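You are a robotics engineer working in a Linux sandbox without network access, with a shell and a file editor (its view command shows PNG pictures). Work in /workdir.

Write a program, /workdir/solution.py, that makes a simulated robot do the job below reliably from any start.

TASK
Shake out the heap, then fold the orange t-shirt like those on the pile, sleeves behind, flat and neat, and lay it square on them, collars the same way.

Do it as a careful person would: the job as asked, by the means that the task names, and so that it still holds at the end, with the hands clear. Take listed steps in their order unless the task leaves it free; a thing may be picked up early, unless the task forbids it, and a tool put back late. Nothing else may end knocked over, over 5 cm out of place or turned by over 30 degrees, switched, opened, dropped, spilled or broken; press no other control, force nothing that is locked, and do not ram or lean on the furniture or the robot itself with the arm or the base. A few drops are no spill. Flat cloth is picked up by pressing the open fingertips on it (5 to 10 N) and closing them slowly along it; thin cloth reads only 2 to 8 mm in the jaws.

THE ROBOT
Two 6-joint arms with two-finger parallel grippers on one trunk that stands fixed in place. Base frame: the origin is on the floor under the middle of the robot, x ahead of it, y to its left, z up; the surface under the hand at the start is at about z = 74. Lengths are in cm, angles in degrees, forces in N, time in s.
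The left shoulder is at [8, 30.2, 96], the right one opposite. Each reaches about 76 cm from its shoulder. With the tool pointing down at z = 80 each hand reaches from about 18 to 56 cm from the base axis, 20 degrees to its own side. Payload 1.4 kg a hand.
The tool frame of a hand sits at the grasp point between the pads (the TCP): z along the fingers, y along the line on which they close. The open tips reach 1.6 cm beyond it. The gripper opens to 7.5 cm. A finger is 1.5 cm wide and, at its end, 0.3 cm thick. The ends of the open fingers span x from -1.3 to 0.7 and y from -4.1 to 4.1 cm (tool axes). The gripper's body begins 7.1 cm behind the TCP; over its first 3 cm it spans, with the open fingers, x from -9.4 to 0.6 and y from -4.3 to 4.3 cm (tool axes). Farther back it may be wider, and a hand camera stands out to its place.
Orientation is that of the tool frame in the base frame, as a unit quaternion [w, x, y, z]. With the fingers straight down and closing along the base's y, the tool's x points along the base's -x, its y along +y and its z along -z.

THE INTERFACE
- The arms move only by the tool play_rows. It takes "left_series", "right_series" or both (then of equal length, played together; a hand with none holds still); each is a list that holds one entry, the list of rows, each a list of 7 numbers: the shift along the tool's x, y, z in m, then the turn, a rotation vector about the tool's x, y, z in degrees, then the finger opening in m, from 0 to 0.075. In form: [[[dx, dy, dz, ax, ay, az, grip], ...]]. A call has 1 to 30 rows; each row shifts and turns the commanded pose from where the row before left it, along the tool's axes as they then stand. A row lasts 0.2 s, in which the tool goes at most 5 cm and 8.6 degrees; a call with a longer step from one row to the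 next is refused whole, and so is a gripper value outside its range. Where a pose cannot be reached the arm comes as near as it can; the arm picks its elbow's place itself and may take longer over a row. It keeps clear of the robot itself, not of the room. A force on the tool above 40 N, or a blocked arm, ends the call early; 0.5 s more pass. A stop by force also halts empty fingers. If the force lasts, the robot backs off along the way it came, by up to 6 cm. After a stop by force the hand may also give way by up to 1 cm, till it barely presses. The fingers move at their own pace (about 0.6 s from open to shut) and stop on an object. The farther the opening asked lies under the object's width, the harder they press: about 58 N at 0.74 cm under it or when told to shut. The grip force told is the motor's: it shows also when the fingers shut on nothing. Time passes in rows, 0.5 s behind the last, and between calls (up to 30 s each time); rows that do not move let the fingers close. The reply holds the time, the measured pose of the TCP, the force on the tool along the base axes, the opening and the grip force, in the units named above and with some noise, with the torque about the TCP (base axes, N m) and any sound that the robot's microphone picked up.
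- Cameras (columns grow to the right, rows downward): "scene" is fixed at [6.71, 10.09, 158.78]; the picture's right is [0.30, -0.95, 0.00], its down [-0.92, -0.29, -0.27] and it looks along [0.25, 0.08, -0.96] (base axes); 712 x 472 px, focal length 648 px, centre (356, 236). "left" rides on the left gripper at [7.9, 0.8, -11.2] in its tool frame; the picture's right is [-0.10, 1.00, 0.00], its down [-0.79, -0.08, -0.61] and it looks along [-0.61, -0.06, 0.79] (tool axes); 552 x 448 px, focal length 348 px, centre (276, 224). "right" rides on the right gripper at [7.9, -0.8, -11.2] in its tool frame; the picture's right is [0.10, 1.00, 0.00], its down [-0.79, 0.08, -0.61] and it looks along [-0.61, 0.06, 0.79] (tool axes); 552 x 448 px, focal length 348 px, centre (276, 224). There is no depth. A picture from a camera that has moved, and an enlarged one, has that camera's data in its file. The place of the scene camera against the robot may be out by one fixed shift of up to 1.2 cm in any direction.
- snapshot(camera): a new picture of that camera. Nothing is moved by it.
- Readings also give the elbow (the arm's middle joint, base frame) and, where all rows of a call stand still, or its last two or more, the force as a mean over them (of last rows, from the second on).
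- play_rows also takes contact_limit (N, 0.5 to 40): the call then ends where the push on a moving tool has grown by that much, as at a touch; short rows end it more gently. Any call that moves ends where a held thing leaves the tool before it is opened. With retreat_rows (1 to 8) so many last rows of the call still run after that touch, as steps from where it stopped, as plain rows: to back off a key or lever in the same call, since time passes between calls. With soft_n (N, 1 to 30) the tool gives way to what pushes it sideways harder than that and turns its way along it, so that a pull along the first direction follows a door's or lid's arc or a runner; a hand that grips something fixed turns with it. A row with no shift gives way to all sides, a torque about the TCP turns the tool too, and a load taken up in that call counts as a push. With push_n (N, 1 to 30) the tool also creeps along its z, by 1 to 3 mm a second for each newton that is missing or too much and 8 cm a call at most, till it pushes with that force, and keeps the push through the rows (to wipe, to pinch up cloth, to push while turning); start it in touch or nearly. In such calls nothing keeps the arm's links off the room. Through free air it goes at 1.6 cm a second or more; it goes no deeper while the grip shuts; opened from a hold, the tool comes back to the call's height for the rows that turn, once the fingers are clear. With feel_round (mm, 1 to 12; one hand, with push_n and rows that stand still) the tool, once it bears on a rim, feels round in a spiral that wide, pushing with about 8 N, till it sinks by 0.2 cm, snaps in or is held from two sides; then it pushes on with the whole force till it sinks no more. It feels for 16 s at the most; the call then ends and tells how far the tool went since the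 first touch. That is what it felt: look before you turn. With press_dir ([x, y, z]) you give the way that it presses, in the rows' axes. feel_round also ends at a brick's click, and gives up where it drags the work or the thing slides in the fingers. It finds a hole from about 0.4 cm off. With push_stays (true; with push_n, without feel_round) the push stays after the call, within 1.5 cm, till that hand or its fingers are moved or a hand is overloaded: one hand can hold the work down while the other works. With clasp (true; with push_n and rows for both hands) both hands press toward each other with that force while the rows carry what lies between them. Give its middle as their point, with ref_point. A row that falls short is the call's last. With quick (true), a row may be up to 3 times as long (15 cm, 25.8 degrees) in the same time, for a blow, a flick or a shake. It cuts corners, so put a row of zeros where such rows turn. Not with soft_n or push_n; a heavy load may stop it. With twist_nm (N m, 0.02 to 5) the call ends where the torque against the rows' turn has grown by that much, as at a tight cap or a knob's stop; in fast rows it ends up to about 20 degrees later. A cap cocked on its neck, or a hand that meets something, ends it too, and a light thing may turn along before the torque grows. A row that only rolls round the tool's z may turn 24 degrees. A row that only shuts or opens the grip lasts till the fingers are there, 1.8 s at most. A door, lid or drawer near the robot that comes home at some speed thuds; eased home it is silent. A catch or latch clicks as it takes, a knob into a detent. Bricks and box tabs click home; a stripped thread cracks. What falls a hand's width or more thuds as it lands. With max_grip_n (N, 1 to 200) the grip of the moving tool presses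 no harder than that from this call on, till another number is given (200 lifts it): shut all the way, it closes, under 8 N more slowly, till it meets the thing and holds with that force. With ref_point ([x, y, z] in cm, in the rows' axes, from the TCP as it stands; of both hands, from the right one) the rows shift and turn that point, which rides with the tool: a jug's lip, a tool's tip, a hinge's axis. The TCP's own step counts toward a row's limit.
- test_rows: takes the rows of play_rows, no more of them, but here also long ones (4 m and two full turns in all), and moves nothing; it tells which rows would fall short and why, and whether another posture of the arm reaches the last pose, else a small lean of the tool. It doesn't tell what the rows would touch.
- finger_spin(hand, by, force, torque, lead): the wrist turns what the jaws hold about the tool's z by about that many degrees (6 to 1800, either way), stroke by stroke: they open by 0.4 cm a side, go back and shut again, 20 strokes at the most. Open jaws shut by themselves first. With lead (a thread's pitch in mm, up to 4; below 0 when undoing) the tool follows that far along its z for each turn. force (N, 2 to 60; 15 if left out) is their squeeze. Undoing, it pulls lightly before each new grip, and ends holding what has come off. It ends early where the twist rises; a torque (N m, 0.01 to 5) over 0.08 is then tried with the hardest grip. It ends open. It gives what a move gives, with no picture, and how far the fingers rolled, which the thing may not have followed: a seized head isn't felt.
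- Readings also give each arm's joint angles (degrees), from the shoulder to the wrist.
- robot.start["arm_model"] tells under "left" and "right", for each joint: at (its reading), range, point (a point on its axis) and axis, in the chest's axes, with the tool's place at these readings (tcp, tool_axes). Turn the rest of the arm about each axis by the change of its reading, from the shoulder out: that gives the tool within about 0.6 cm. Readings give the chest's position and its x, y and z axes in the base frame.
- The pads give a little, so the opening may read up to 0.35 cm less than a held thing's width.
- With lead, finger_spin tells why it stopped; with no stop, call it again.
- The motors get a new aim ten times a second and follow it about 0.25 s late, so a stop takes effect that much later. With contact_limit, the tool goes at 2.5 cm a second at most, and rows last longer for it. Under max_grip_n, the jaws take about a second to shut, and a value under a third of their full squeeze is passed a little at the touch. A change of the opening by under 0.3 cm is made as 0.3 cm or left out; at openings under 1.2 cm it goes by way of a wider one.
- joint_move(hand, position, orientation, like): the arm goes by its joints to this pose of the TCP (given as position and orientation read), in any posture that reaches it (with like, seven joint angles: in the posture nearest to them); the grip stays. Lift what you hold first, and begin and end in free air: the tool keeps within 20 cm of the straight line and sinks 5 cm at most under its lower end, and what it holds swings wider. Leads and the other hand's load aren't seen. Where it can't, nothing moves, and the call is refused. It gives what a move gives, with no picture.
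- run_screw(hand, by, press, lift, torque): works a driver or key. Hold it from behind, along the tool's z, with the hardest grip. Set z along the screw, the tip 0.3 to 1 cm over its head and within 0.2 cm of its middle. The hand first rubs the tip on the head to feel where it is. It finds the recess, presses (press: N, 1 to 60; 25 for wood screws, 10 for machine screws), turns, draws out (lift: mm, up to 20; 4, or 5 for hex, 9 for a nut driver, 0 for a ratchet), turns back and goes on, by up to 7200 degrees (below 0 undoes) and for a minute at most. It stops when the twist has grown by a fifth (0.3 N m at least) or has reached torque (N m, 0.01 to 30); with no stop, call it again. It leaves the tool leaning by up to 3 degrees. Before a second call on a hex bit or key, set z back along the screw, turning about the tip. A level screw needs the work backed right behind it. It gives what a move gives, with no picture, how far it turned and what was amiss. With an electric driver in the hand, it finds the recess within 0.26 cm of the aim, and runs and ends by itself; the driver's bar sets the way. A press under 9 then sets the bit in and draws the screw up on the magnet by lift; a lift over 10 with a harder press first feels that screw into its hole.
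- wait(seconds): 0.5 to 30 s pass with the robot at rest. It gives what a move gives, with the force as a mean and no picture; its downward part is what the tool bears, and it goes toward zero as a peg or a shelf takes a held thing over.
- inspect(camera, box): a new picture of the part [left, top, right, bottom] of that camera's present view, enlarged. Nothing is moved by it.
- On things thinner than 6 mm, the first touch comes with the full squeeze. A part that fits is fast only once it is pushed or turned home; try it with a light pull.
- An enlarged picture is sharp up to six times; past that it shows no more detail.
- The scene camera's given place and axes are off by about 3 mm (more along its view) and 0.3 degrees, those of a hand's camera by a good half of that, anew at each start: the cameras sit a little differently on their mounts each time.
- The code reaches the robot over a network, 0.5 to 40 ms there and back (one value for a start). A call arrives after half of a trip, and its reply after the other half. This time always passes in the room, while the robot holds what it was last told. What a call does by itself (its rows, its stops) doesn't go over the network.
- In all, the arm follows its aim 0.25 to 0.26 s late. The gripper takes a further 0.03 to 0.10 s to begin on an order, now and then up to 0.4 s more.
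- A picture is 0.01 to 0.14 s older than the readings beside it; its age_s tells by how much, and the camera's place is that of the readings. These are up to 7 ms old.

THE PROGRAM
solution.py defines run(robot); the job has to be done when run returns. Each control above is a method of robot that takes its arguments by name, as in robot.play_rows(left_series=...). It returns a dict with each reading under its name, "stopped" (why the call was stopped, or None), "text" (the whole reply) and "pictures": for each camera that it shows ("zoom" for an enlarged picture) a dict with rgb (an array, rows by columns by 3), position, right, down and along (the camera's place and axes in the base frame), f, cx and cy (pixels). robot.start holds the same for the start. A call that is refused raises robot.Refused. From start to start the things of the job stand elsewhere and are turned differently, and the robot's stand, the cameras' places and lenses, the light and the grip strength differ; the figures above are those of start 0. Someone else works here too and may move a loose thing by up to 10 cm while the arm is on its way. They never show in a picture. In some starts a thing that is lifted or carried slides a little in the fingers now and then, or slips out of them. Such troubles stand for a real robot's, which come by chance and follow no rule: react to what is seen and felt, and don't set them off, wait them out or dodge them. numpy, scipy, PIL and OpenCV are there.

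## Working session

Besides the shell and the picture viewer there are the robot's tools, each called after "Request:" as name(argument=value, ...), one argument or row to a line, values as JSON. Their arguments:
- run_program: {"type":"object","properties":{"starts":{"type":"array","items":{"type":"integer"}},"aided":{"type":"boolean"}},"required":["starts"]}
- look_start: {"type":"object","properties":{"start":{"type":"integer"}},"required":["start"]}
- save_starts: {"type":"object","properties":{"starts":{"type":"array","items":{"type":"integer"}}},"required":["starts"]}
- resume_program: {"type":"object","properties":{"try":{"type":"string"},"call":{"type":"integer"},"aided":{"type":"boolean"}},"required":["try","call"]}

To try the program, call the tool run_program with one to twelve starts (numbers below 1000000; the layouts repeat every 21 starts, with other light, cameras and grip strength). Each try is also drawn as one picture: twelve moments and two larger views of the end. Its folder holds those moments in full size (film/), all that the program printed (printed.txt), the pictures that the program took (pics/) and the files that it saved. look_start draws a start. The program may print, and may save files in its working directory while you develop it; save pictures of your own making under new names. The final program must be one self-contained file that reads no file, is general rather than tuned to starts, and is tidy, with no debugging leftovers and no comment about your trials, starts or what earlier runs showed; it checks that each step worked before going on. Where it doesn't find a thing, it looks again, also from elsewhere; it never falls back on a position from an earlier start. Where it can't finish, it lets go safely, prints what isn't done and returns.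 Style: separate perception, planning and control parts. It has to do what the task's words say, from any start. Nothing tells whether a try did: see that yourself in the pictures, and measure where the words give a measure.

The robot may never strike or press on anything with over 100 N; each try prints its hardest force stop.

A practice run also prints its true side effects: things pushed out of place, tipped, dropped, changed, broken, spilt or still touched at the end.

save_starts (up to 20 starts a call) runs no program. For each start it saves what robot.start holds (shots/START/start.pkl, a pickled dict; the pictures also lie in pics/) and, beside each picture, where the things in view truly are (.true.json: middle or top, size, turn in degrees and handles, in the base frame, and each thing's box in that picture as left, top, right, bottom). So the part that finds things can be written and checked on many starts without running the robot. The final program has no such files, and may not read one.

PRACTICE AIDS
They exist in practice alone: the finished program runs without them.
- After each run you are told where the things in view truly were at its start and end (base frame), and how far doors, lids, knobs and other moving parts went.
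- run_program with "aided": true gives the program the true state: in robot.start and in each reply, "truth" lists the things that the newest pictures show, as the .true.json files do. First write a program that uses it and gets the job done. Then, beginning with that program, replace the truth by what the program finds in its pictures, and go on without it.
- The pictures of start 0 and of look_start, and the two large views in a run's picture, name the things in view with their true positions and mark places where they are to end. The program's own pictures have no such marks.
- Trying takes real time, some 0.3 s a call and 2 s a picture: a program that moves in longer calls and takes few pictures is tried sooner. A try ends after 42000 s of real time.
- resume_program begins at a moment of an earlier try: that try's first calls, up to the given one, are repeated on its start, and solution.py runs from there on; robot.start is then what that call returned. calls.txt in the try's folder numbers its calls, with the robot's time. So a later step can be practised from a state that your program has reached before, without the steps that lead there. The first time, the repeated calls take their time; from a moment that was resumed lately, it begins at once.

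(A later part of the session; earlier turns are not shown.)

View /workdir/runs/060_start148/film.png

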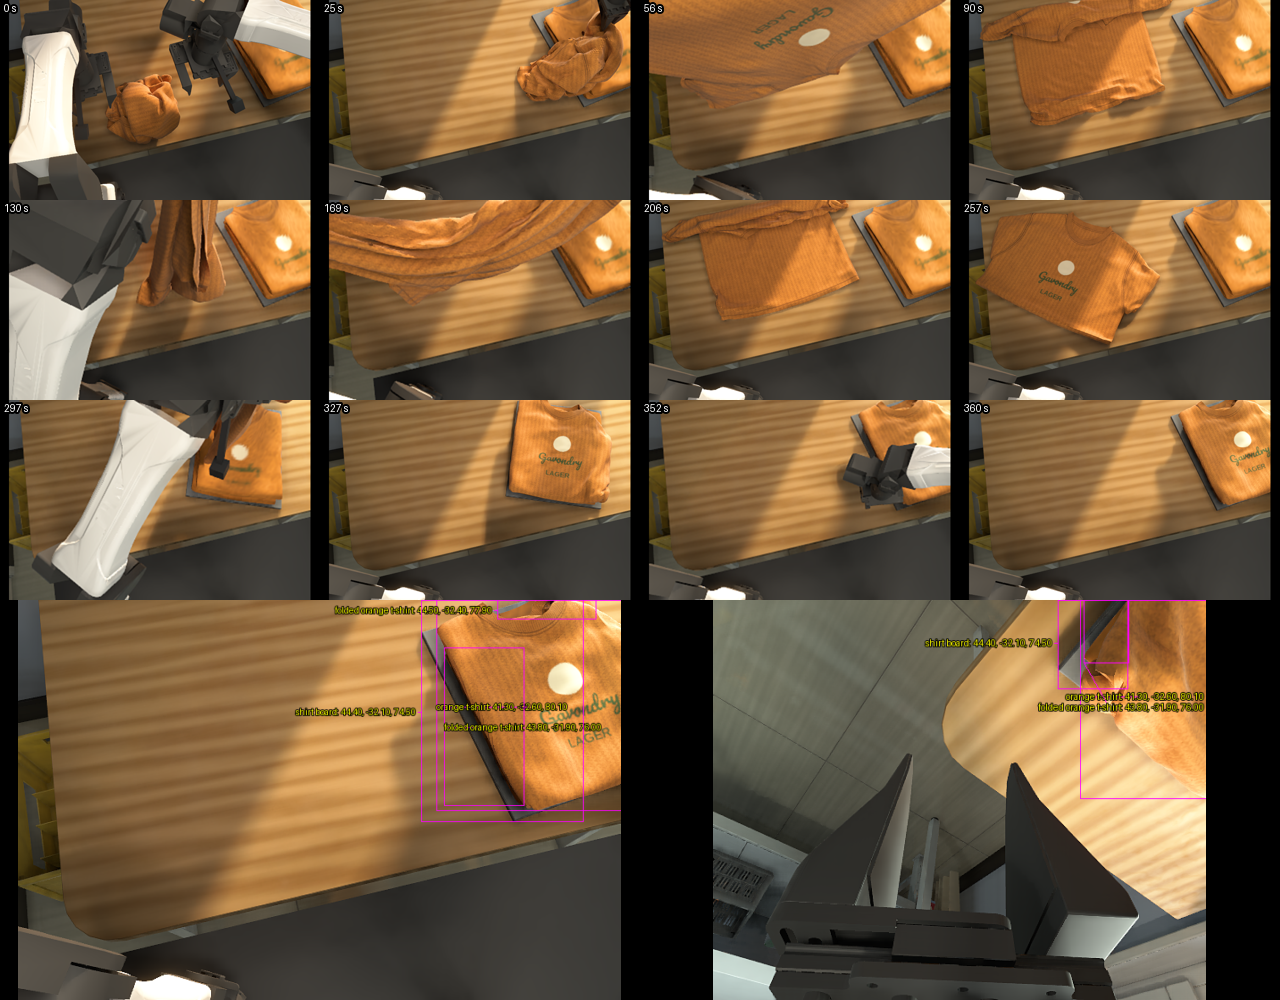

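```bash
cd /workdir && cat src/f_task.py
```

```text
# ------------------------------------------------------------------ the job

TIME_ALLOWED = 1500.0  # after this the shirt is not shaken out anew
TIME_FOR_A_GO = 400.0
MIDDLE = 16.0  # the y along which the shirt is spread out
FARTHEST_LEFT = 64.0  # for the left hand, when it lays the shirt away from the robot
BENCH = Place(vec(37, 35.5), -38.0)  # where it lies between its two folds
DOT_TO_FOLD = 16.3
DOT_TO_COLLAR = 20.3
DOT_ON_PILE = vec(-2.9, 0.0)
LAY_DRIFT = vec(0.2, -0.4, 0.5)  # how far the shirt lands shifted and turned from where it is aimed
PACKET_TOP = PILE_TOP + 3.0
SIDE_HOLDS = {LEFT: vec(1.5, -14.1), RIGHT: vec(26.6, -13.0)}  # where the hands take the side fold, from the cross fold's middle
SIDE_MIDDLE = sum(SIDE_HOLDS.values()) / 2
# Ways of the hands, as (distance along the lay, height[, forward tilt[, turn[, shift to the left]]]).
WHIP = [(45.5, 143.5), (34.5, 144.5), (30.5, 149.5), (42.5, 146.5), (53.5, 137.5), (66.5, 135.5), (61.5, 145), (62.5, 143),
        (62.5, 128.5), (57, 117), (48.5, 106), (40, 96)]
CROSS_LAY = [(37.5, 108.5), (30, 103.5), (2, 81, 15), (-1, 77.3, 25)]
SIDE_LAY_STARTS = [(-10, 126), (-10, 123), (-7, 123), (-4, 123), (-1, 122)]
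SIDE_DRAG = [(5, 107.2, 0, 0, -1.5), (26, 103.7, 0, -9.5, -1.2), (13, 105.2, 0, -1, -1.6)]
SIDE_LAY = [(-9.3, 86, 20), (-12.3, 82.2, 30)]
PATS = [(7, -11), (-16, -10.5), (-16, 10.5)]  # where on the pile the folds tend to stand up


class Job:
    def __init__(self, robot):
        self.arms = Arms(robot)
        self.eyes = Eyes(robot, self.arms)
        self.pile = self.home = self.edge = None
        self.pile_moved, self.on_pile, self.top_dot = False, False, DOT_ON_PILE

    # ---- looking and pinching

    def doubts(self, outline, place, size):
        """The parts of an outline's rim, on a rectangle of the table, beyond which the cloth may go on unseen."""
        rim = outline.rim[~outline.by_table]
        rim = rim[(place.outside(rim, size) < 0) & (rim[:, 0] > self.edge + 2.5) & (rim[:, 1] < TABLE_LEFT)
                  & (self.pile.outside(rim, BOARD_SIZE) > 5)]
        return rim if len(rim) * CELL > 3 else rim[:0]

    def survey(self, place, size, sides=SIDES, height=TABLE + 0.6):
        """The shirt's outline; these free hands look at what the fixed camera misses of it on a rectangle."""
        self.arms.park(sides)
        views, spots = self.eyes.look("scene"), place.grid(size, 10)
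        spots = spots[(spots[:, 0] > self.edge + 1) & (spots[:, 1] < TABLE_LEFT)]
        for side in sides:
            try:
                outline = Outline(views, self.pile, height)
                if not len(self.doubts(outline, place, size)):
                    return outline
            except Trouble:
                pass
            closer = self.eyes.look_at(side, spots, unseen(views, spots))
            error = hand_error(closer[0], views, place.origin, 34)
            note("aligned", side, *error)
            views = views + [view.moved(*error) for view in closer]
        return Outline(views, self.pile, height)

    def find_print(self, views, near, height, side):
        """The disc on a shirt's chest: as these views show it, else as this hand sees it from just above."""
        dot = find_dot(views, near, height)
        return find_dot(self.eyes.look_down(side, at_height(near, height)), near, height) if dot is None else dot

    def pinch(self, pinches, views, opening=0.045, thickness=0.0):
        """Pinch places found in these views, each hand steered by its own camera; too thin a grip is tried again, deeper inside."""
        self.arms.park([side for side in SIDES if side not in pinches and not self.arms.holds(side)])
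        for least in (thickness, 0.0):
            pinches = {side: pinch._replace(spot=np.maximum(pinch.spot, (self.edge + 1.5, -np.inf))) for side, pinch in pinches.items()}
            poses, steered = plan_pinches(pinches, self.arms.command, self.pile), {}
            self.arms.hover(poses, opening)
            for side, pinch in pinches.items():
                _, shift = hand_error(self.eyes.glance(side), views, pinch.spot, 13)
                note("hover", side, pinch, shift)
                steered[side] = pinch._replace(spot=pinch.spot - shift * min(1, 2.5 / (norm(shift) + 1e-6)), yaw=yaw_of(poses[side][1]))
            poses = plan_pinches(steered, self.arms.command, self.pile)
            try:
                self.arms.press_and_close(poses)
            except Trouble:
                self.arms.let_go(pinches)
                self.arms.park(pinches)
                continue
            pinches = {side: pinch._replace(spot=pinch.spot + pinch.deeper, height=pinch.height - 0.3)
                       for side, pinch in pinches.items() if not self.arms.holds(side) or self.arms.gap(side) < least}
            if not pinches:
                return
            self.arms.let_go(pinches)
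        raise Trouble("the fingers caught no cloth")

    # ---- the pile

    def fit_pile(self, guess):
        """Look over the pile, and again from elsewhere as long as it isn't seen well; gives its place and the views."""
        self.arms.park()
        views = self.eyes.look("scene")
        self.edge = self.edge or near_edge(views)
        searched = [guess or Place(shoulder(RIGHT)[:2] + 40 * towards(heading), 0.0) for heading in (-5, -55, 40)]
        place = searched.pop(0)
        for look in range(6):
            spots = place.grid(FOLDED_SIZE + 4, 7)
            views += self.eyes.look_at(RIGHT, spots, unseen(views, spots))
            pile, quality = find_pile(views, guess, search=not guess or look > 0)
            note("pile", pile, quality)
            if quality > 0.5 - 0.025 * look:
                return pile, views
            place = pile if quality > 0.25 and look % 2 == 0 or not searched else searched.pop(0)
        raise Trouble("the pile was not found")

    def find_top_dot(self, pile, views):
        """The disc on the pile's top shirt; a hand's view from afar is too rough for this."""
        return self.find_print([view for view in views if view.hand is None], pile.spot(*DOT_ON_PILE),
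                               PACKET_TOP if self.on_pile else PILE_TOP, RIGHT)

    def locate_pile(self, guess):
        """Find the pile's heading by its rim and its exact place by the disc on top."""
        self.pile, views = self.fit_pile(guess)
        dot = self.find_top_dot(self.pile, views)
        note("top dot", None if dot is None else self.pile.local(dot))
        if dot is not None and norm(self.pile.local(dot) - self.top_dot) < 4.5:
            self.pile = Place(dot, self.pile.heading).moved(*-self.top_dot)

    def move_pile(self, misfit, bench=None):
        """Slide the pile about as long as that makes its place fit better; gives the misfit that is left."""
        idle, stuck = 0, []
        for _ in range(5):
            before, push = self.pile, plan_push(self.pile, misfit, bench, stuck)
            if push is None or idle > 1:
                break
            expected = Place(*after_push(before.origin, before.heading, push))
            note("push", push, expected, misfit(*expected))
            try:
                self.arms.push_pile(before, push)
            except Trouble as trouble:
                note("TROUBLE push", trouble)
                expected = before
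                stuck.append(push)
            self.locate_pile(expected)
            idle += norm(self.pile.origin - before.origin) < 0.2 * norm(expected.origin - before.origin) + 0.4
        return misfit(*self.pile)

    def restore_pile(self):
        """Slide the pile back to where it stood."""
        if self.pile_moved:
            self.locate_pile(self.pile)
            self.move_pile(lambda origin, heading: (norm(origin - self.home.origin) / 1.4) ** 2
                           + (wrap(heading - self.home.heading) / 9.5) ** 2)
            self.pile_moved = norm(self.pile.origin - self.home.origin) > 3.5

    def clear_pile(self):
        """Take a badly laid shirt off the pile."""
        if self.on_pile:
            self.arms.park()
            self.on_pile, self.top_dot = False, DOT_ON_PILE
            self.pinch({LEFT: Pinch(self.pile.spot(-10, 4), 4 * self.pile.axes[0], self.pile.heading + 90, height=PILE_TOP)},
                       self.eyes.look("scene"))
            self.arms.carry(way(LEFT, at_height(self.pile.spot(-10, 8), 125)))
            self.put_down()

    # ---- shaking out

    def take_tips(self, outline, tips):
        """Pinch the cloth just inside a point of its rim, with each hand named."""
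        inward = {side: outline.inward(tip) for side, tip in tips.items()}
        self.pinch({side: Pinch(tip + 2.2 * inward[side], 1.8 * inward[side], bearing(inward[side])) for side, tip in tips.items()},
                   outline.views)

    def pick_up(self):
        """Take the shirt by its rim, wherever that is within easy reach; gives the hand that holds it."""
        self.arms.park()
        try:
            outline = Outline(self.eyes.look("scene"), self.pile, TABLE + 1.5)
        except Trouble:
            outline = self.survey(Place(vec(48, MIDDLE), 0.0), (50, 64), height=TABLE + 1.5)
        costs = {side: np.maximum(radius_of(side, outline.rim) - 48, 0) + 2 * np.maximum(self.edge + 11 - outline.rim[:, 0], 0)
                 + 3 * np.maximum(8 - self.pile.outside(outline.rim, BOARD_SIZE), 0) + 0.1 * norm(outline.rim - vec(38, 0))
                 + 5 * ~outline.by_table + 3 * (side == LEFT) for side in SIDES}
        side = min(SIDES, key=lambda side: costs[side].min())
        self.take_tips(outline, {side: outline.rim[costs[side].argmin()]})
        return side

    def leave_to(self, keeper):
        """Leave the shirt to one hand, and take the other away."""
        other = OTHER[keeper]
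        if self.arms.holds(other):
            self.arms.carry({**way(keeper, vec(36, 10 + 8 * SIGN[keeper], 112)), **way(other, vec(38, 10 + 22 * SIGN[other], 104))}, speed=6)
        self.arms.let_go([other])
        self.arms.park([other])

    def shake(self, side):
        """Shake the shirt out as it hangs from one hand."""
        top = vec(36, 10 - 4 * SIGN[side], 146)
        self.arms.carry(way(side, self.arms.command[side][0] + 15 * UP, top), speed=8)
        self.arms.whip(way(side, top - 9 * UP, top, top - 9 * UP, top, top))

    def take_tail(self, holder, length):
        """Shake the shirt, trail it over the table and take its lowest point with the other hand."""
        taker, trail = OTHER[holder], Place(vec(max(35, self.edge + 13), 8), 78 * SIGN[holder])
        self.shake(holder)
        for _ in range(3):
            reach = min(40, length - 18)
            self.arms.carry(way(holder, at_height(trail.spot(-12), min(146, TABLE + length + 12)),
                                at_height(trail.spot(reach), TABLE + max(15, length - reach - 6))), speed=6)
            outline = self.survey(trail.moved(-12), (30, 26), [taker])
            tip = outline.tip(-trail.axes[0])
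            note("tail", tip)
            if radius_of(taker, tip) < PINCH_REACH - 2 and self.pile.outside(tip, BOARD_SIZE) > 4:
                return self.take_tips(outline, {taker: tip})
            length = np.clip(length - trail.local(tip)[0], 35, 90)
        raise Trouble("the shirt's end did not come within reach")

    def hang(self):
        """Lift the shirt between the hands and stretch it; gives its ridge."""
        place, ridge = Place(vec(32, MIDDLE), 0.0), Ridge(np.clip(self.arms.span() - 3, 32, 58) / 2)
        self.arms.carry(ridge.way(place, [(3, 112), (0, 138)]), speed=6)
        return self.arms.tauten(ridge, place, 138)

    def lay_away(self, ridge, middle):
        """Lay the hanging shirt down with its lowest edge toward the robot, still holding it; gives how it hung."""
        place, ridge = Place(vec(max(31, self.edge + 9), middle), 0.0), ridge.wider(-0.8)
        far, depth = 69 - place.origin[0], np.interp(2 * ridge.half, (45, 60, 70, 75), (66, 58, 51, 46))
        for allowed in (13, 21):
            self.arms.carry(ridge.way(place, [(-1, min(146, TABLE + depth + 9))]), rest=3)
            self.arms.carry(ridge.way(place, [(1, TABLE + depth), (far - 3, TABLE + max(10, depth - 0.9 * (far - 4))), (far, 84)]))
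            try:
                outline = Outline(self.eyes.look("scene"), self.pile)
                landed = place.local(outline.tip(vec(-1, 0)))[0]
            except Trouble:
                landed = 28
            note("landed", landed)
            if -7 < landed < allowed:
                return Drape(outline, place.spot(depth), self.arms.span())
            depth = np.clip(depth - landed + 2, 24, 66)
        raise Trouble("the shirt's lower edge did not come within reach")

    def take_hem(self, drape):
        """Let go of the laid shirt's shoulders and pinch both ends of its hem."""
        self.arms.let_go()
        outline = self.survey(Place(drape.spot(vec(4, 0)), 0.0), (24, 62))
        corners = outline.hem()
        if not corners:
            raise Trouble("the hem does not lie straight")
        place = Place(np.mean(corners, 0), bearing(corners[0] - corners[1]) - 90)
        self.pinch({side: Pinch(corner + vec(2.0, -1.5 * SIGN[side]) @ place.axes, vec(1.4, -1.4 * SIGN[side]) @ place.axes,
                                place.heading + 90, 40, place.heading) for side, corner in zip(SIDES, corners)}, outline.views)

    def take_sleeve(self, drape, side):
        """Let go of the laid shirt with this hand and pinch the tip of its sleeve."""
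        spot, root = drape.spot(SLEEVE_TIPS[side] - [(0, 0), (1, 5 * SIGN[side])])
        self.arms.let_go([side])
        outline = self.survey(Place(spot, 0.0), (14, 14), [side])
        self.take_tips(outline, {side: outline.tip(unit(spot - root), spot)})

    def move_on(self, ridge, middle):
        """Lay the shirt down and take its hem if it hung by the shoulders, else a sleeve; gives the hands that did, if any."""
        for relaid in (False, True):
            drape = self.lay_away(ridge, middle)
            side, corners = (RIGHT, HEM_ENDS) if drape.by_shoulders else (next_sleeve(drape), SLEEVE_TIPS)
            if side is None:
                return ()
            shift = shift_for_pinch(side, drape.spot(corners[side]), self.pile)
            note("sleeve", side, drape.spot(corners[side]), shift)
            if abs(shift) < 3 or relaid:
                break
            middle = min(middle + shift + 2 * np.sign(shift), FARTHEST_LEFT - ridge.half)
        if drape.by_shoulders:
            self.take_hem(drape)
            return SIDES
        self.take_sleeve(drape, side)
        return (side,)

    def find_hem(self):
        """Shake the shirt out, go on to both sleeves and from there to both ends of the hem; gives that ridge."""
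        failures, grips = 0, [(LEFT,)]
        while self.arms.clock() < TIME_ALLOWED and failures < 10:
            holders = self.arms.holders()
            try:
                if not holders:
                    first = self.pick_up()
                    self.take_tail(first, 60)
                    self.leave_to(OTHER[first])
                elif len(holders) == 1:
                    self.take_tail(holders[0], 76)
                    grips = [(OTHER[holders[0]],)]
                else:
                    ridge, newest = self.hang(), grips[-1]
                    if newest == SIDES and -10 < 2 * ridge.half - HEM_WIDTH < 1.5:
                        return ridge
                    promising = newest != SIDES and 2 * ridge.half > HEM_WIDTH and len(grips) < 5
                    # At first a sleeve tends to lie far to the right, by the pile.
                    grips.append(self.move_on(ridge, MIDDLE + (8 if len(grips) == 1 else 3)) if promising else ())
                    if not grips[-1]:
                        self.leave_to(newest[0])
            except Trouble as trouble:
                note("TROUBLE hem", trouble)
                failures, holders = failures + 1, self.arms.holders()
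                if holders and failures % 2:
                    self.leave_to(holders[0])
                else:
                    self.put_down()
        raise Trouble("the hem was not found")

    def fling(self, ridge):
        """Whip the shirt out by its hem and let it land flat, collar away; gives the place of its hem."""
        place, hem = Place(vec(0, MIDDLE), 0.0), max(24, self.edge + 1)
        self.arms.carry(ridge.wider(0.6).way(place, [(57.5, 147)]), rest=3)
        self.arms.whip(ridge.wider(0.6).way(place, WHIP))
        self.arms.carry(ridge.way(place, [(hem + 3, 80), (hem, 77.3)]), speed=3.5)
        self.arms.let_go()
        return place.moved(hem - 1.5)

    def spread(self):
        """Get the shirt to lie flat and face up; gives the line along which to fold it across, its width and the views."""
        for _ in range(6):
            ridge = self.find_hem()
            try:
                place = self.fling(ridge)
                outline = self.survey(place.moved(26), (52, 54))
                body, width = outline.body(place)
                dot = self.find_print(outline.views, body.spot(44), TABLE + 0.4, LEFT)
                note("spread", body, width, None if dot is None else body.local(dot))
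                if width and dot is not None and (np.abs(body.local(dot) - (HEM_TO_DOT + 1.5, 0)) < (6.5, 4.5)).all():
                    # Shade beside the shirt can pass for cloth; the print tells on which side.
                    (u, v), spare = body.local(dot), max(0, width - HEM_WIDTH - 0.8) / 2
                    line = body.moved(min(u, HEM_TO_DOT + 0.6) - DOT_TO_FOLD, np.clip(v, -spare, spare))
                    return line, width - 2 * spare, outline.views
                # The left hand ends up with the corner that it starts from, so the right one turns the shirt over.
                sign = -1 if dot is None else 1
                self.take_tips(outline, {LEFT: outline.tip(unit(vec(-1, sign)), place.spot(0, ridge.half * sign))})
            except Trouble as trouble:
                note("TROUBLE spread", trouble)
                self.put_down()
        raise Trouble("the shirt would not lie flat")

    # ---- folding

    def fold_across(self, line, width, views):
        """Lift the shirt by its side seams on this line, and lay it on the bench with its lower half underneath."""
        self.pinch({side: Pinch(line.spot(0, (width / 2 - 2.2) * sign), -1.3 * sign * line.axes[1], line.heading, 30, line.heading + 80)
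                    for side, sign in SIGN.items()}, views)
        ridge = self.arms.ridge(line.heading)
        taut = ridge.wider(2.8 + 0.6 * max(0, HEM_WIDTH - width))
        note("ridge", ridge)
        self.arms.carry(ridge.wider(-1).way(line, [(0, 84), (2, 104)]))
        self.arms.carry(ridge.wider(-1).way(BENCH, [(26, 116)]))
        self.arms.carry(taut.way(BENCH, [(39, 112)]), speed=2.5, rest=2)
        self.arms.carry(taut.way(BENCH, CROSS_LAY), speed=3.5)
        self.arms.let_go()

    def locate_top(self):
        """If the shirt lies well on the bench: its frame at the middle of the fold, how much too long it is, and the views."""
        outline = self.survey(BENCH.moved(14, -4), (44, 44))
        fold, length, right, left = outline.top_half(BENCH)
        dot = self.find_print(outline.views, fold.spot(DOT_TO_FOLD), TABLE + 0.8, LEFT)
        if dot is None:
            raise Trouble("the print does not show on the folded shirt")
        heading = knit_heading(outline.views[0], Place(dot, fold.heading), TABLE + 0.8) or fold.heading
        u, v = fold.local(dot)
        note("half", fold, length, right - v, left - v, heading, u, v)
        longer = u + DOT_TO_COLLAR - FOLDED_SIZE[0]
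        if (abs(longer) > 2.4 or abs(length - FOLDED_SIZE[0]) > 4 or abs(heading - fold.heading) > 6
                or min(v - right, left - v) < FOLDED_SIZE[1] / 2 + 3):
            raise Trouble("the fold across is not neat")
        return Place(dot, heading).moved(-u), longer, outline.views

    def take_side_line(self, top, views):
        """Pinch all layers at both ends of the line along which the right side is to be folded, and lift them."""
        # Beyond the right hand the fold follows its jaws, so they point a little toward the collar.
        self.pinch({side: Pinch(top.spot(*SIDE_HOLDS[side]), deeper * top.axes[0], top.heading + closing, slack, top.heading)
                    for side, deeper, closing, slack in ((LEFT, 0.3, 90, 25), (RIGHT, -1.0, 100, 8))}, views, opening=0.07, thickness=0.45)
        line = top.moved(*SIDE_MIDDLE, 90)
        ridge = self.arms.ridge(line.heading)
        note("ridge", ridge)
        self.arms.carry(ridge.wider(-0.5).way(line, [(0, 84), (4, 100), (6, 124)]), speed=3.5)
        return ridge

    def lay_error(self):
        """How far the laid shirt is shifted and turned on the pile, if the fixed camera shows its print."""
        views, wanted = self.eyes.look("scene"), self.pile.spot(*self.top_dot)
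        dot = find_dot(views, wanted, PACKET_TOP)
        if dot is None:
            return np.zeros(3)
        heading = knit_heading(views[0], Place(dot, self.pile.heading), PACKET_TOP) or self.pile.heading
        return vec(*self.pile.local(dot) - self.top_dot, heading - self.pile.heading)

    def lay_on_pile(self, top, longer, views):
        """Lay the shirt on the pile, to the left and back, so that both sides end up behind it; lay it anew till it is square."""
        ridge = self.take_side_line(top, views)
        half = (FOLDED_SIZE[0] + longer) / 2
        aim = self.pile.moved(*vec(SIDE_MIDDLE[0] - half, 0, 0) - LAY_DRIFT)
        self.arms.carry(ridge.way(aim.moved(angle=90), [(6, 127)]), speed=3.5)
        taut = ridge.wider(3.5)
        self.on_pile, self.top_dot = True, vec(half - DOT_TO_COLLAR, 0)
        # A fold that is laid again comes out wider, so the shirt is then dragged less far.
        for tries_left, short in ((2, 0.0), (1, 1.3), (0, 1.8)):
            place = aim.moved(angle=90)
            self.arms.carry(taut.way(place, [taut.within_reach(place, SIDE_LAY_STARTS)]), speed=2.5, rest=3)
            self.arms.carry(taut.way(place, [(u - short, *rest) for u, *rest in SIDE_DRAG] + SIDE_LAY), speed=2.5)
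            error = self.lay_error()
            note("laid", error)
            if not tries_left or (np.abs(error) < (1.8, 1.8, 8.5)).all():
                break
            aim = aim.moved(*-vec(0.8, 0.6, 0.5) * np.clip(error, (-4, -4, -10), (4, 4, 10)))
            self.arms.carry(ridge.wider(2).way(place, [SIDE_LAY[0], (3, 104), (2, 122)]), speed=4)
        self.arms.let_go()

    def pat_down(self):
        """Press the laid shirt's folds flat."""
        self.arms.park([LEFT])
        for u, v in PATS:
            touch = Pinch(self.pile.spot(u, v), None, self.pile.heading + 90, 15, height=PILE_TOP - 0.6)
            self.arms.pat(RIGHT, *plan_pinches({RIGHT: touch}, self.arms.command, self.pile)[RIGHT])

    def check_packet(self, slack):
        """Make sure that the shirt lies square on the pile, print up, with nothing hanging over."""
        self.arms.park()
        fixed, spots = self.eyes.look("scene"), self.pile.grid(FOLDED_SIZE + 6, 7)
        closer = self.eyes.look_at(RIGHT, spots, unseen(fixed, spots))
        dot, wanted = self.find_top_dot(self.pile, fixed), self.top_dot
        self.top_dot = vec(np.inf, 0) if dot is None else self.pile.local(dot)
        faults = vec(*np.abs(self.top_dot - wanted), overhang(fixed, self.pile), overhang(closer, fit_pile(closer, self.pile)))
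        note("packet", self.top_dot - wanted, faults[2:])
        if (faults > vec(2.2, 2.0, 2.7, 5.0) + slack).any():
            raise Trouble("the shirt does not lie square on the pile")

    def put_down(self):
        """Lay whatever the hands hold in the middle of the table, and let it go."""
        holders, place = self.arms.holders(), Place(vec(44, MIDDLE + 10), 0.0)
        try:
            if len(holders) == 1:
                self.leave_to(holders[0])
            if holders:
                self.on_pile, self.top_dot = False, DOT_ON_PILE
                ways = Ridge(13).way(place, [(0, 132), (0, 86)])
                self.arms.carry({side: ways[side] for side in holders})
        finally:
            self.arms.let_go()
            self.arms.park()

    def fold(self, slack):
        """One go at folding the shirt and laying it on the pile; the slack widens what passes as square."""
        if self.pile is None:
            self.pile, _ = self.fit_pile(None)
        self.put_down()
        self.clear_pile()
        self.restore_pile()
        self.fold_across(*self.spread())
        top, _, _ = self.locate_top()
        self.locate_pile(self.pile)
        self.home, self.pile_moved = self.home or self.pile, True
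        if self.move_pile(lambda origin, heading: lay_strain(origin, heading, top), top) > 35:
            raise Trouble("the pile could not be brought within reach of both hands")
        self.lay_on_pile(*self.locate_top())
        self.pat_down()
        self.check_packet(slack)

    def tidy_up(self):
        """Leave the pile where it stood and the hands empty and clear."""
        for step in (self.put_down, self.restore_pile, self.restore_pile, self.arms.park):
            try:
                step()
            except Trouble as trouble:
                print("While tidying up:", trouble)
        if self.pile_moved:
            print("Not done: the pile is not back in its place")


def run(robot):
    job, done = Job(robot), False
    for slack in (0.0, 0.3, 0.6, 0.8, 1.0):
        try:
            job.fold(slack)
            done = True
        except Trouble as trouble:
            print("This go failed:", trouble)
            note("TROUBLE job", trouble)
        if done or job.arms.clock() > TIME_ALLOWED - TIME_FOR_A_GO:
            break
    if not done:
        print("Not done: the shirt does not lie neatly folded on the pile")
    job.tidy_up()
```

```bash
cd /workdir && cat src/e_control.py && cat src/a_head.py && cat dev/ed.py && cat build.py
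```

```text
# ------------------------------------------------------------------ control


class Arms:
    """Drives both hands and keeps track of what they were last told."""

    def __init__(self, robot):
        self.robot, self.state = robot, robot.start
        self.command = {side: (*self.pose(side), OPEN) for side in SIDES}
        self.adrift = set()  # hands whose commanded pose is known only roughly, as a move ended early

    def pose(self, side):
        w, x, y, z = self.state[side + "_orientation"]
        return vec(*self.state[side + "_position"]), Rotation.from_quat([x, y, z, w]).as_matrix()

    def clock(self):
        return self.state["clock"] - self.robot.start["clock"]

    def gap(self, side):
        return self.state[side + "_finger_gap"]

    def borne(self, side):
        """The upward force on a hand."""
        return self.state[side + "_wrist_force"][2]

    def holds(self, side):
        return self.command[side][2] == 0 and self.gap(side) > 0.07

    def holders(self):
        return [side for side in SIDES if self.holds(side)]

    def path(self, side):
        return Path(side, *self.command[side])

    def _check_move(self, sides):
        """A move that has ended early is a Trouble; the hands then go on from where they are."""
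        if self.state["stopped"] or "out of reach" in self.state["text"]:
            for side in sides:
                self.command[side] = (*self.pose(side), min(OPEN, self.gap(side) / 100) * (self.gap(side) > 1.5))
                self.adrift.add(side)
            raise Trouble(f"a move ended early: {self.state['stopped'] or 'out of reach'}")

    def play(self, poses, **options):
        """Play one row for each (point, frame, grip)."""
        for first in range(0, len(next(iter(poses.values()))), 30):
            series, before = {}, dict(self.command)
            for side, steps in poses.items():
                rows = []
                for point, frame, grip in steps[first:first + 30]:
                    origin, axes, _ = self.command[side]
                    spin = Rotation.from_matrix(axes.T @ frame).as_rotvec(degrees=True)
                    rows.append([*map(float, axes.T @ (point - origin) / 100), *map(float, spin), round(float(grip), 4)])
                    self.command[side] = (point, frame, grip)
                series[side + "_series"] = [rows]
            note("check", self, poses, first)
            try:
                self.state = self.robot.play_rows(**series, **options)
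            except self.robot.Refused as refusal:
                self.command = before
                raise Trouble(f"a move was refused: {refusal}")
            note("moved", self, poses)
            self._check_move(poses)

    def follow(self, paths, speed=4.6):
        """Play paths together at this many cm a row."""
        if speed > 5:
            self.play(sample_paths(list(paths), speed, 2 * speed), quick=True)
        else:
            self.play(sample_paths(list(paths), speed, 8))

    def travel(self, goals, grip=None, low=None):
        """Swing free hands to their poses, one after the other if they would meet; then straight down to low."""
        plans = []
        for late in (None, *goals):
            paths = {}
            for side in SIDES:
                path = paths[side] = self.path(side)
                path.rise(min(92, path.end[2] + 5) if side in self.adrift and side in goals else TABLE + 3)
                path.rise(min(85, goals[side][0][2]) if side in goals else 0, fit=True)
                for its_turn in (side != late, side == late):
                    path.swing(*goals[side], grip) if its_turn and side in goals else path.stay(0)
            gap = clearance(*[(paths[side].points, paths[side].frames) for side in SIDES])[2 * len(Path.PARTS):].min()
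            plans.append((gap, paths))
            if gap > 2.5:
                break
        paths = max(plans, key=lambda plan: plan[0])[1]
        if low is not None:
            for side in goals:
                paths[side].stay(0.7).line(*low[side], rows=2, fit=False)
        self.follow([paths[side] for side in goals], speed=8)

    def park(self, sides=SIDES):
        """Take free hands out of the way; one whose pose has become uncertain is told it anew, by its joints."""
        goals = {side: parked(side) for side in sides if norm(self.command[side][0] - parked(side)[0]) > 1}
        if goals:
            with suppress(Trouble):
                self.travel(goals, 0.045)
        for side in sides:
            point, frame = parked(side)
            if side in self.adrift:
                x, y, z, w = Rotation.from_matrix(frame).as_quat().tolist()
                like = np.insert(solve_arm(side, point, frame)[0], 2, 0).tolist()
                with suppress(self.robot.Refused):
                    self.state = self.robot.joint_move(hand=side, position=point.tolist(), orientation=[w, x, y, z], like=like)
                    self.command[side] = (point, frame, self.command[side][2])
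                    self.adrift.remove(side)
                    note("anchored", side, self.pose(side)[0] - point, angle_between(self.pose(side)[1], frame))
                    self._check_move([side])
            if norm(self.pose(side)[0] - point) > 6:
                raise Trouble("an arm could not be taken out of the way")

    def hover(self, poses, opening):
        """Bring the open fingers just over the poses at which they will pinch."""
        self.travel({side: (point + 8 * UP, frame) for side, (point, frame) in poses.items()}, opening,
                    {side: (point + 2 * UP, frame) for side, (point, frame) in poses.items()})

    def press_and_close(self, poses):
        """Press the open fingertips on the cloth and shut them slowly along it."""
        paths = []
        for side, (point, frame) in poses.items():
            point = point - at_height(0.4 * towards(heading_of(side, point)), 0)
            path = self.path(side).line(point + 1.8 * UP, frame, rows=1, fit=False).line(point, frame, rows=3, fit=False)
            paths.append(path.line(*pressed(side, point, frame), rows=3, fit=False).stay(1))
        rows = sample_paths(paths, 4.6, 8)
        for steps in rows.values():
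            point, frame, opening = steps[-1]
            grips = [*np.linspace(opening, 0.015, int(opening / 0.0075))[1:], 0, 0, 0]
            # The hand trembles a little, as rows at rest would each wait for the fingers.
            steps += [(point + (0.16 * (k % 2 == 0) + 0.3 * k / len(grips)) * UP, frame, grip) for k, grip in enumerate(grips)]
        self.play(rows)

    def pat(self, side, point, frame):
        """Come straight down on cloth with the fingers apart, and lift them again."""
        self.travel({side: (point + 11 * UP, frame)}, 0.05, {side: (point + 5 * UP, frame)})
        self.follow([self.path(side).line(point, rows=4, fit=False).stay(1).line(point + 9 * UP, rows=3)])

    def let_go(self, sides=SIDES):
        """Open the fingers a little, then lift them off the cloth."""
        paths = []
        for side in sides:
            path = self.path(side).stay(2, max(0.03, self.command[side][2]))
            back = np.clip(radius_of(side, path.end) - 60, 0, 5) * towards(heading_of(side, path.end))
            paths.append(path.line(path.end + at_height(-back, np.clip(110 - path.end[2], 0, 7))))
        if paths:
            self.follow(paths)

    def span(self):
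        """How far apart the hands' fingertips are."""
        left, right = (self.pose(side)[0] + TIP * self.command[side][1][:, 2] for side in SIDES)
        return norm(left - right)

    def ridge(self, heading):
        """The ridge that the hands hold now, if it faces this way."""
        return Ridge(self.span() / 2, tuple(wrap(yaw_of(self.command[side][1]) - heading) for side in SIDES))

    def carry(self, ways, speed=4.6, rest=0):
        """Take what the hands hold through these poses, then rest some rows."""
        paths = []
        for side, poses in ways.items():
            path = self.path(side).rise(TABLE + 3)
            for pose in poses:
                path.line(*pose)
            paths.append(path.stay(rest))
        self.follow(paths, speed)

    def whip(self, ways):
        """Throw what the hands hold through these poses, one quick row for each."""
        rows = {side: [] for side in ways}
        for side, poses in ways.items():
            _, frame, grip = self.command[side]
            for point, wanted in poses:
                spin = Rotation.from_matrix(frame.T @ wanted).as_rotvec(degrees=True)
                frame = frame @ Rotation.from_rotvec(spin * min(1, 20 / max(norm(spin), 1e-6)), degrees=True).as_matrix()
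                rows[side].append((point, frame, grip))
        self.play(rows, quick=True)

    def tauten(self, ridge, place, height):
        """Draw the hands apart till the cloth holds them back; gives the ridge at its own length."""
        while ridge.half < 41 and 2 * ridge.half - self.span() < 2.4:
            ridge = ridge.wider(3.6)
            self.carry(ridge.way(place, [(0, height)]), speed=1.8)
        note("taut", 2 * ridge.half, self.span())
        return ridge.wider(-1.3 * (2 * ridge.half - self.span()))

    def _feel_table(self, point, frame):
        """Touch down with the right hand's shut fingertips; gives how far below their reading they really are."""
        point = point + (TABLE - in_tool(point, frame, SHUT_TIP)[:, 2].min()) * UP
        self.travel({RIGHT: (point + 13 * UP, frame)}, 0.0, {RIGHT: (point + 4 * UP, frame)})
        sag = np.inf
        for deeper, rows in ((0.0, 6), (0.7, 2), (1.4, 2)):
            self.follow([self.path(RIGHT).line(*braced(RIGHT, point - deeper * UP, frame, -1.5 * UP), rows=rows, fit=False).stay(1)])
            before, sag = sag, in_tool(*self.pose(RIGHT), SHUT_TIP)[:, 2].min() - TABLE
            if self.borne(RIGHT) > 3 or before - sag < 0.3:
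                break
        note("sag", sag)
        return np.clip(sag, -1.5, 0.2)

    def push_pile(self, pile, push):
        """Push the pile by its board with the right hand, keeping the fingertips just off the table."""
        poses = push_poses(pile, push)
        point, frame, inward = poses[0]
        sag = self._feel_table(point - 4 * inward, frame)
        ways = [(point - 2.5 * inward, frame)] + [(point + inward * min(step, 1), frame)
                                                  for step, (point, frame, inward) in enumerate(poses)]
        raised = 0.0
        for point, frame in ways:
            self.follow([self.path(RIGHT).line(point + (sag + raised) * UP, frame, rows=2, fit=False)], speed=1.8)
            note("step", raised, {RIGHT: self.pose(RIGHT)[0] - point - sag * UP})
            too_high = max(0, self.pose(RIGHT)[0][2] - point[2] - sag)
            if too_high > 0.7:
                break
            raised += np.interp(self.borne(RIGHT), (-1, 0, 7), (0, 0.2, 0.7)) - 0.7 * too_high
        path, inward = self.path(RIGHT), poses[-1][2]
        self.follow([path.line(path.end - 3.5 * inward + 0.8 * UP, rows=2, fit=False).line(path.end - inward + 12 * UP)])


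class Eyes:
    """Takes pictures, and remembers how each camera renders the table."""

    def __init__(self, robot, arms):
        self.robot, self.arms, self.wood_colours = robot, arms, {}
        self.wood_colours[LEFT] = View(robot.start["pictures"][LEFT], (*arms.pose(LEFT), arms.gap(LEFT))).wood_colour

    def _view(self, camera, picture):
        hand = (*self.arms.pose(camera), self.arms.gap(camera)) if camera in SIDES else None
        view = View(picture, hand, self.wood_colours.get(camera))
        self.wood_colours[camera] = view.wood_colour
        note("view", camera, picture, view)
        return view

    def glance(self, camera):
        return self._view(camera, self.robot.snapshot(camera=camera)["pictures"][camera])

    def look(self, camera):
        """A view from a camera, and a closer, darker one where part of the table is burnt out."""
        views = [self.glance(camera)]
        box = views[0].burnt_box()
        if box:
            views.append(self._view(camera, self.robot.inspect(camera=camera, box=box)["pictures"]["zoom"]))
        return views

    def look_at(self, side, spots, wanted):
        """Views of some spots, above all the wanted ones, from a pose of the hand that is made for them."""
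        self.arms.travel({side: viewpoint(side, spots, wanted, self.arms.command[OTHER[side]])}, 0.0)
        return self.look(side)

    def look_down(self, side, point):
        """Views from just above a point, where the slant of the hand's camera matters least."""
        frame = leaning(side, point + 8 * UP)
        self.arms.travel({side: (point + 8 * UP + at_height(2.5 * frame[:, 0], 0), frame)}, OPEN)
        return self.look(side)
"""Shake out a heaped t-shirt, fold it like those on the pile and lay it on them.

Lengths are in cm, angles in degrees and forces in N, all in the robot's base frame.
"""
from collections import namedtuple
from contextlib import suppress
from copy import copy

import cv2
import numpy as np
from scipy import ndimage
from scipy.optimize import least_squares, minimize
from scipy.spatial.transform import Rotation

LEFT, RIGHT = "left", "right"
SIDES = (LEFT, RIGHT)
SIGN = {LEFT: 1.0, RIGHT: -1.0}
OTHER = {LEFT: RIGHT, RIGHT: LEFT}
UP = np.array([0.0, 0.0, 1.0])

TABLE = 74.0
TABLE_LEFT = 50.0  # the table reaches at least this far to the left
BOARD_SIZE = np.array([38.0, 31.0])
BOARD_TOP = 75.0
FOLDED_SIZE = np.array([37.2, 28.6])
PILE_TOP = 78.9
HEM_WIDTH = 46.4
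HEM_TO_DOT = 46.7


class Trouble(Exception):
    """A step did not work out."""


def vec(*values):
    return np.array(values, float)


def wrap(angle):
    return (angle + 180) % 360 - 180


def norm(v):
    return np.linalg.norm(v, axis=-1)


def unit(v):
    return v / np.maximum(norm(v), 1e-9)[..., None]


def bearing(v):
    return np.degrees(np.arctan2(v[..., 1], v[..., 0]))


def towards(angle):
    return vec(np.cos(np.radians(angle)), np.sin(np.radians(angle)))


def turned(v, angle):
    return (turn(2, angle)[..., :2, :2] @ v[..., None])[..., 0]


def at_height(spots, height):
    spots = np.asarray(spots, float)[..., :2]
    return np.concatenate([spots, np.full(spots.shape[:-1] + (1,), height)], -1)


def turn(axis, angle):
    """Rotation matrices about a coordinate axis."""
    a = np.radians(np.asarray(angle, float))
    i, j = (axis + 1) % 3, (axis + 2) % 3
    m = np.zeros(a.shape + (3, 3))
    m[..., axis, axis] = 1
    m[..., i, i] = m[..., j, j] = np.cos(a)
    m[..., j, i], m[..., i, j] = np.sin(a), -np.sin(a)
    return m


def angle_between(a, b):
    return np.degrees(np.arccos(np.clip(((a * b).sum((-1, -2)) - 1) / 2, -1, 1)))


class Place(namedtuple("Place", "origin heading")):
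    """A frame on the table top: u runs along the heading, v to its left."""

    @property
    def axes(self):
        return np.stack([towards(self.heading), towards(self.heading + 90)])

    def spot(self, u, v=0.0):
        return self.origin + vec(u, v) @ self.axes

    def local(self, spots):
        return (np.asarray(spots)[..., :2] - self.origin) @ self.axes.T

    def moved(self, u=0.0, v=0.0, angle=0.0):
        return Place(self.spot(u, v), self.heading + angle)

    def grid(self, size, count):
        """Spots all over a rectangle of this size round the origin."""
        parts = np.linspace(-0.5, 0.5, count)
        return np.array([self.spot(u * size[0], v * size[1]) for u in parts for v in parts])

    def outside(self, spots, size):
        """Signed distance from a rectangle of this size round the origin."""
        return (np.abs(self.local(spots)) - np.asarray(size) / 2).max(-1)
def sub(p,a,b):
    p=p if '/' in p else '/workdir/src/'+p
    s=open(p).read(); assert s.count(a)==1,(p,a,s.count(a)); open(p,'w').write(s.replace(a,b))
"""python3 build.py [dev TAIL | final] -> solution.py ; always writes dev/sol.py (with dev notes) for offline use"""
import glob,sys,re
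src='\n\n'.join(open(f).read() for f in sorted(glob.glob('/workdir/src/*.py')))
open('/workdir/dev/sol.py','w').write(src+'\n\ndef note(*a): pass\n')
if sys.argv[1:2]==['final']:
    out='\n'.join(l for l in src.split('\n') if not l.strip().startswith('note('))
    assert 'note(' not in out; compile(out,'s','exec'); open('/workdir/solution.py','w').write(out)
elif sys.argv[1:2]==['dev']:
    open('/workdir/solution.py','w').write(src+'\n\n'+open('/workdir/dev/hooks.py').read()+''.join('\n\n'+open(f).read() for f in sys.argv[2:]))
```

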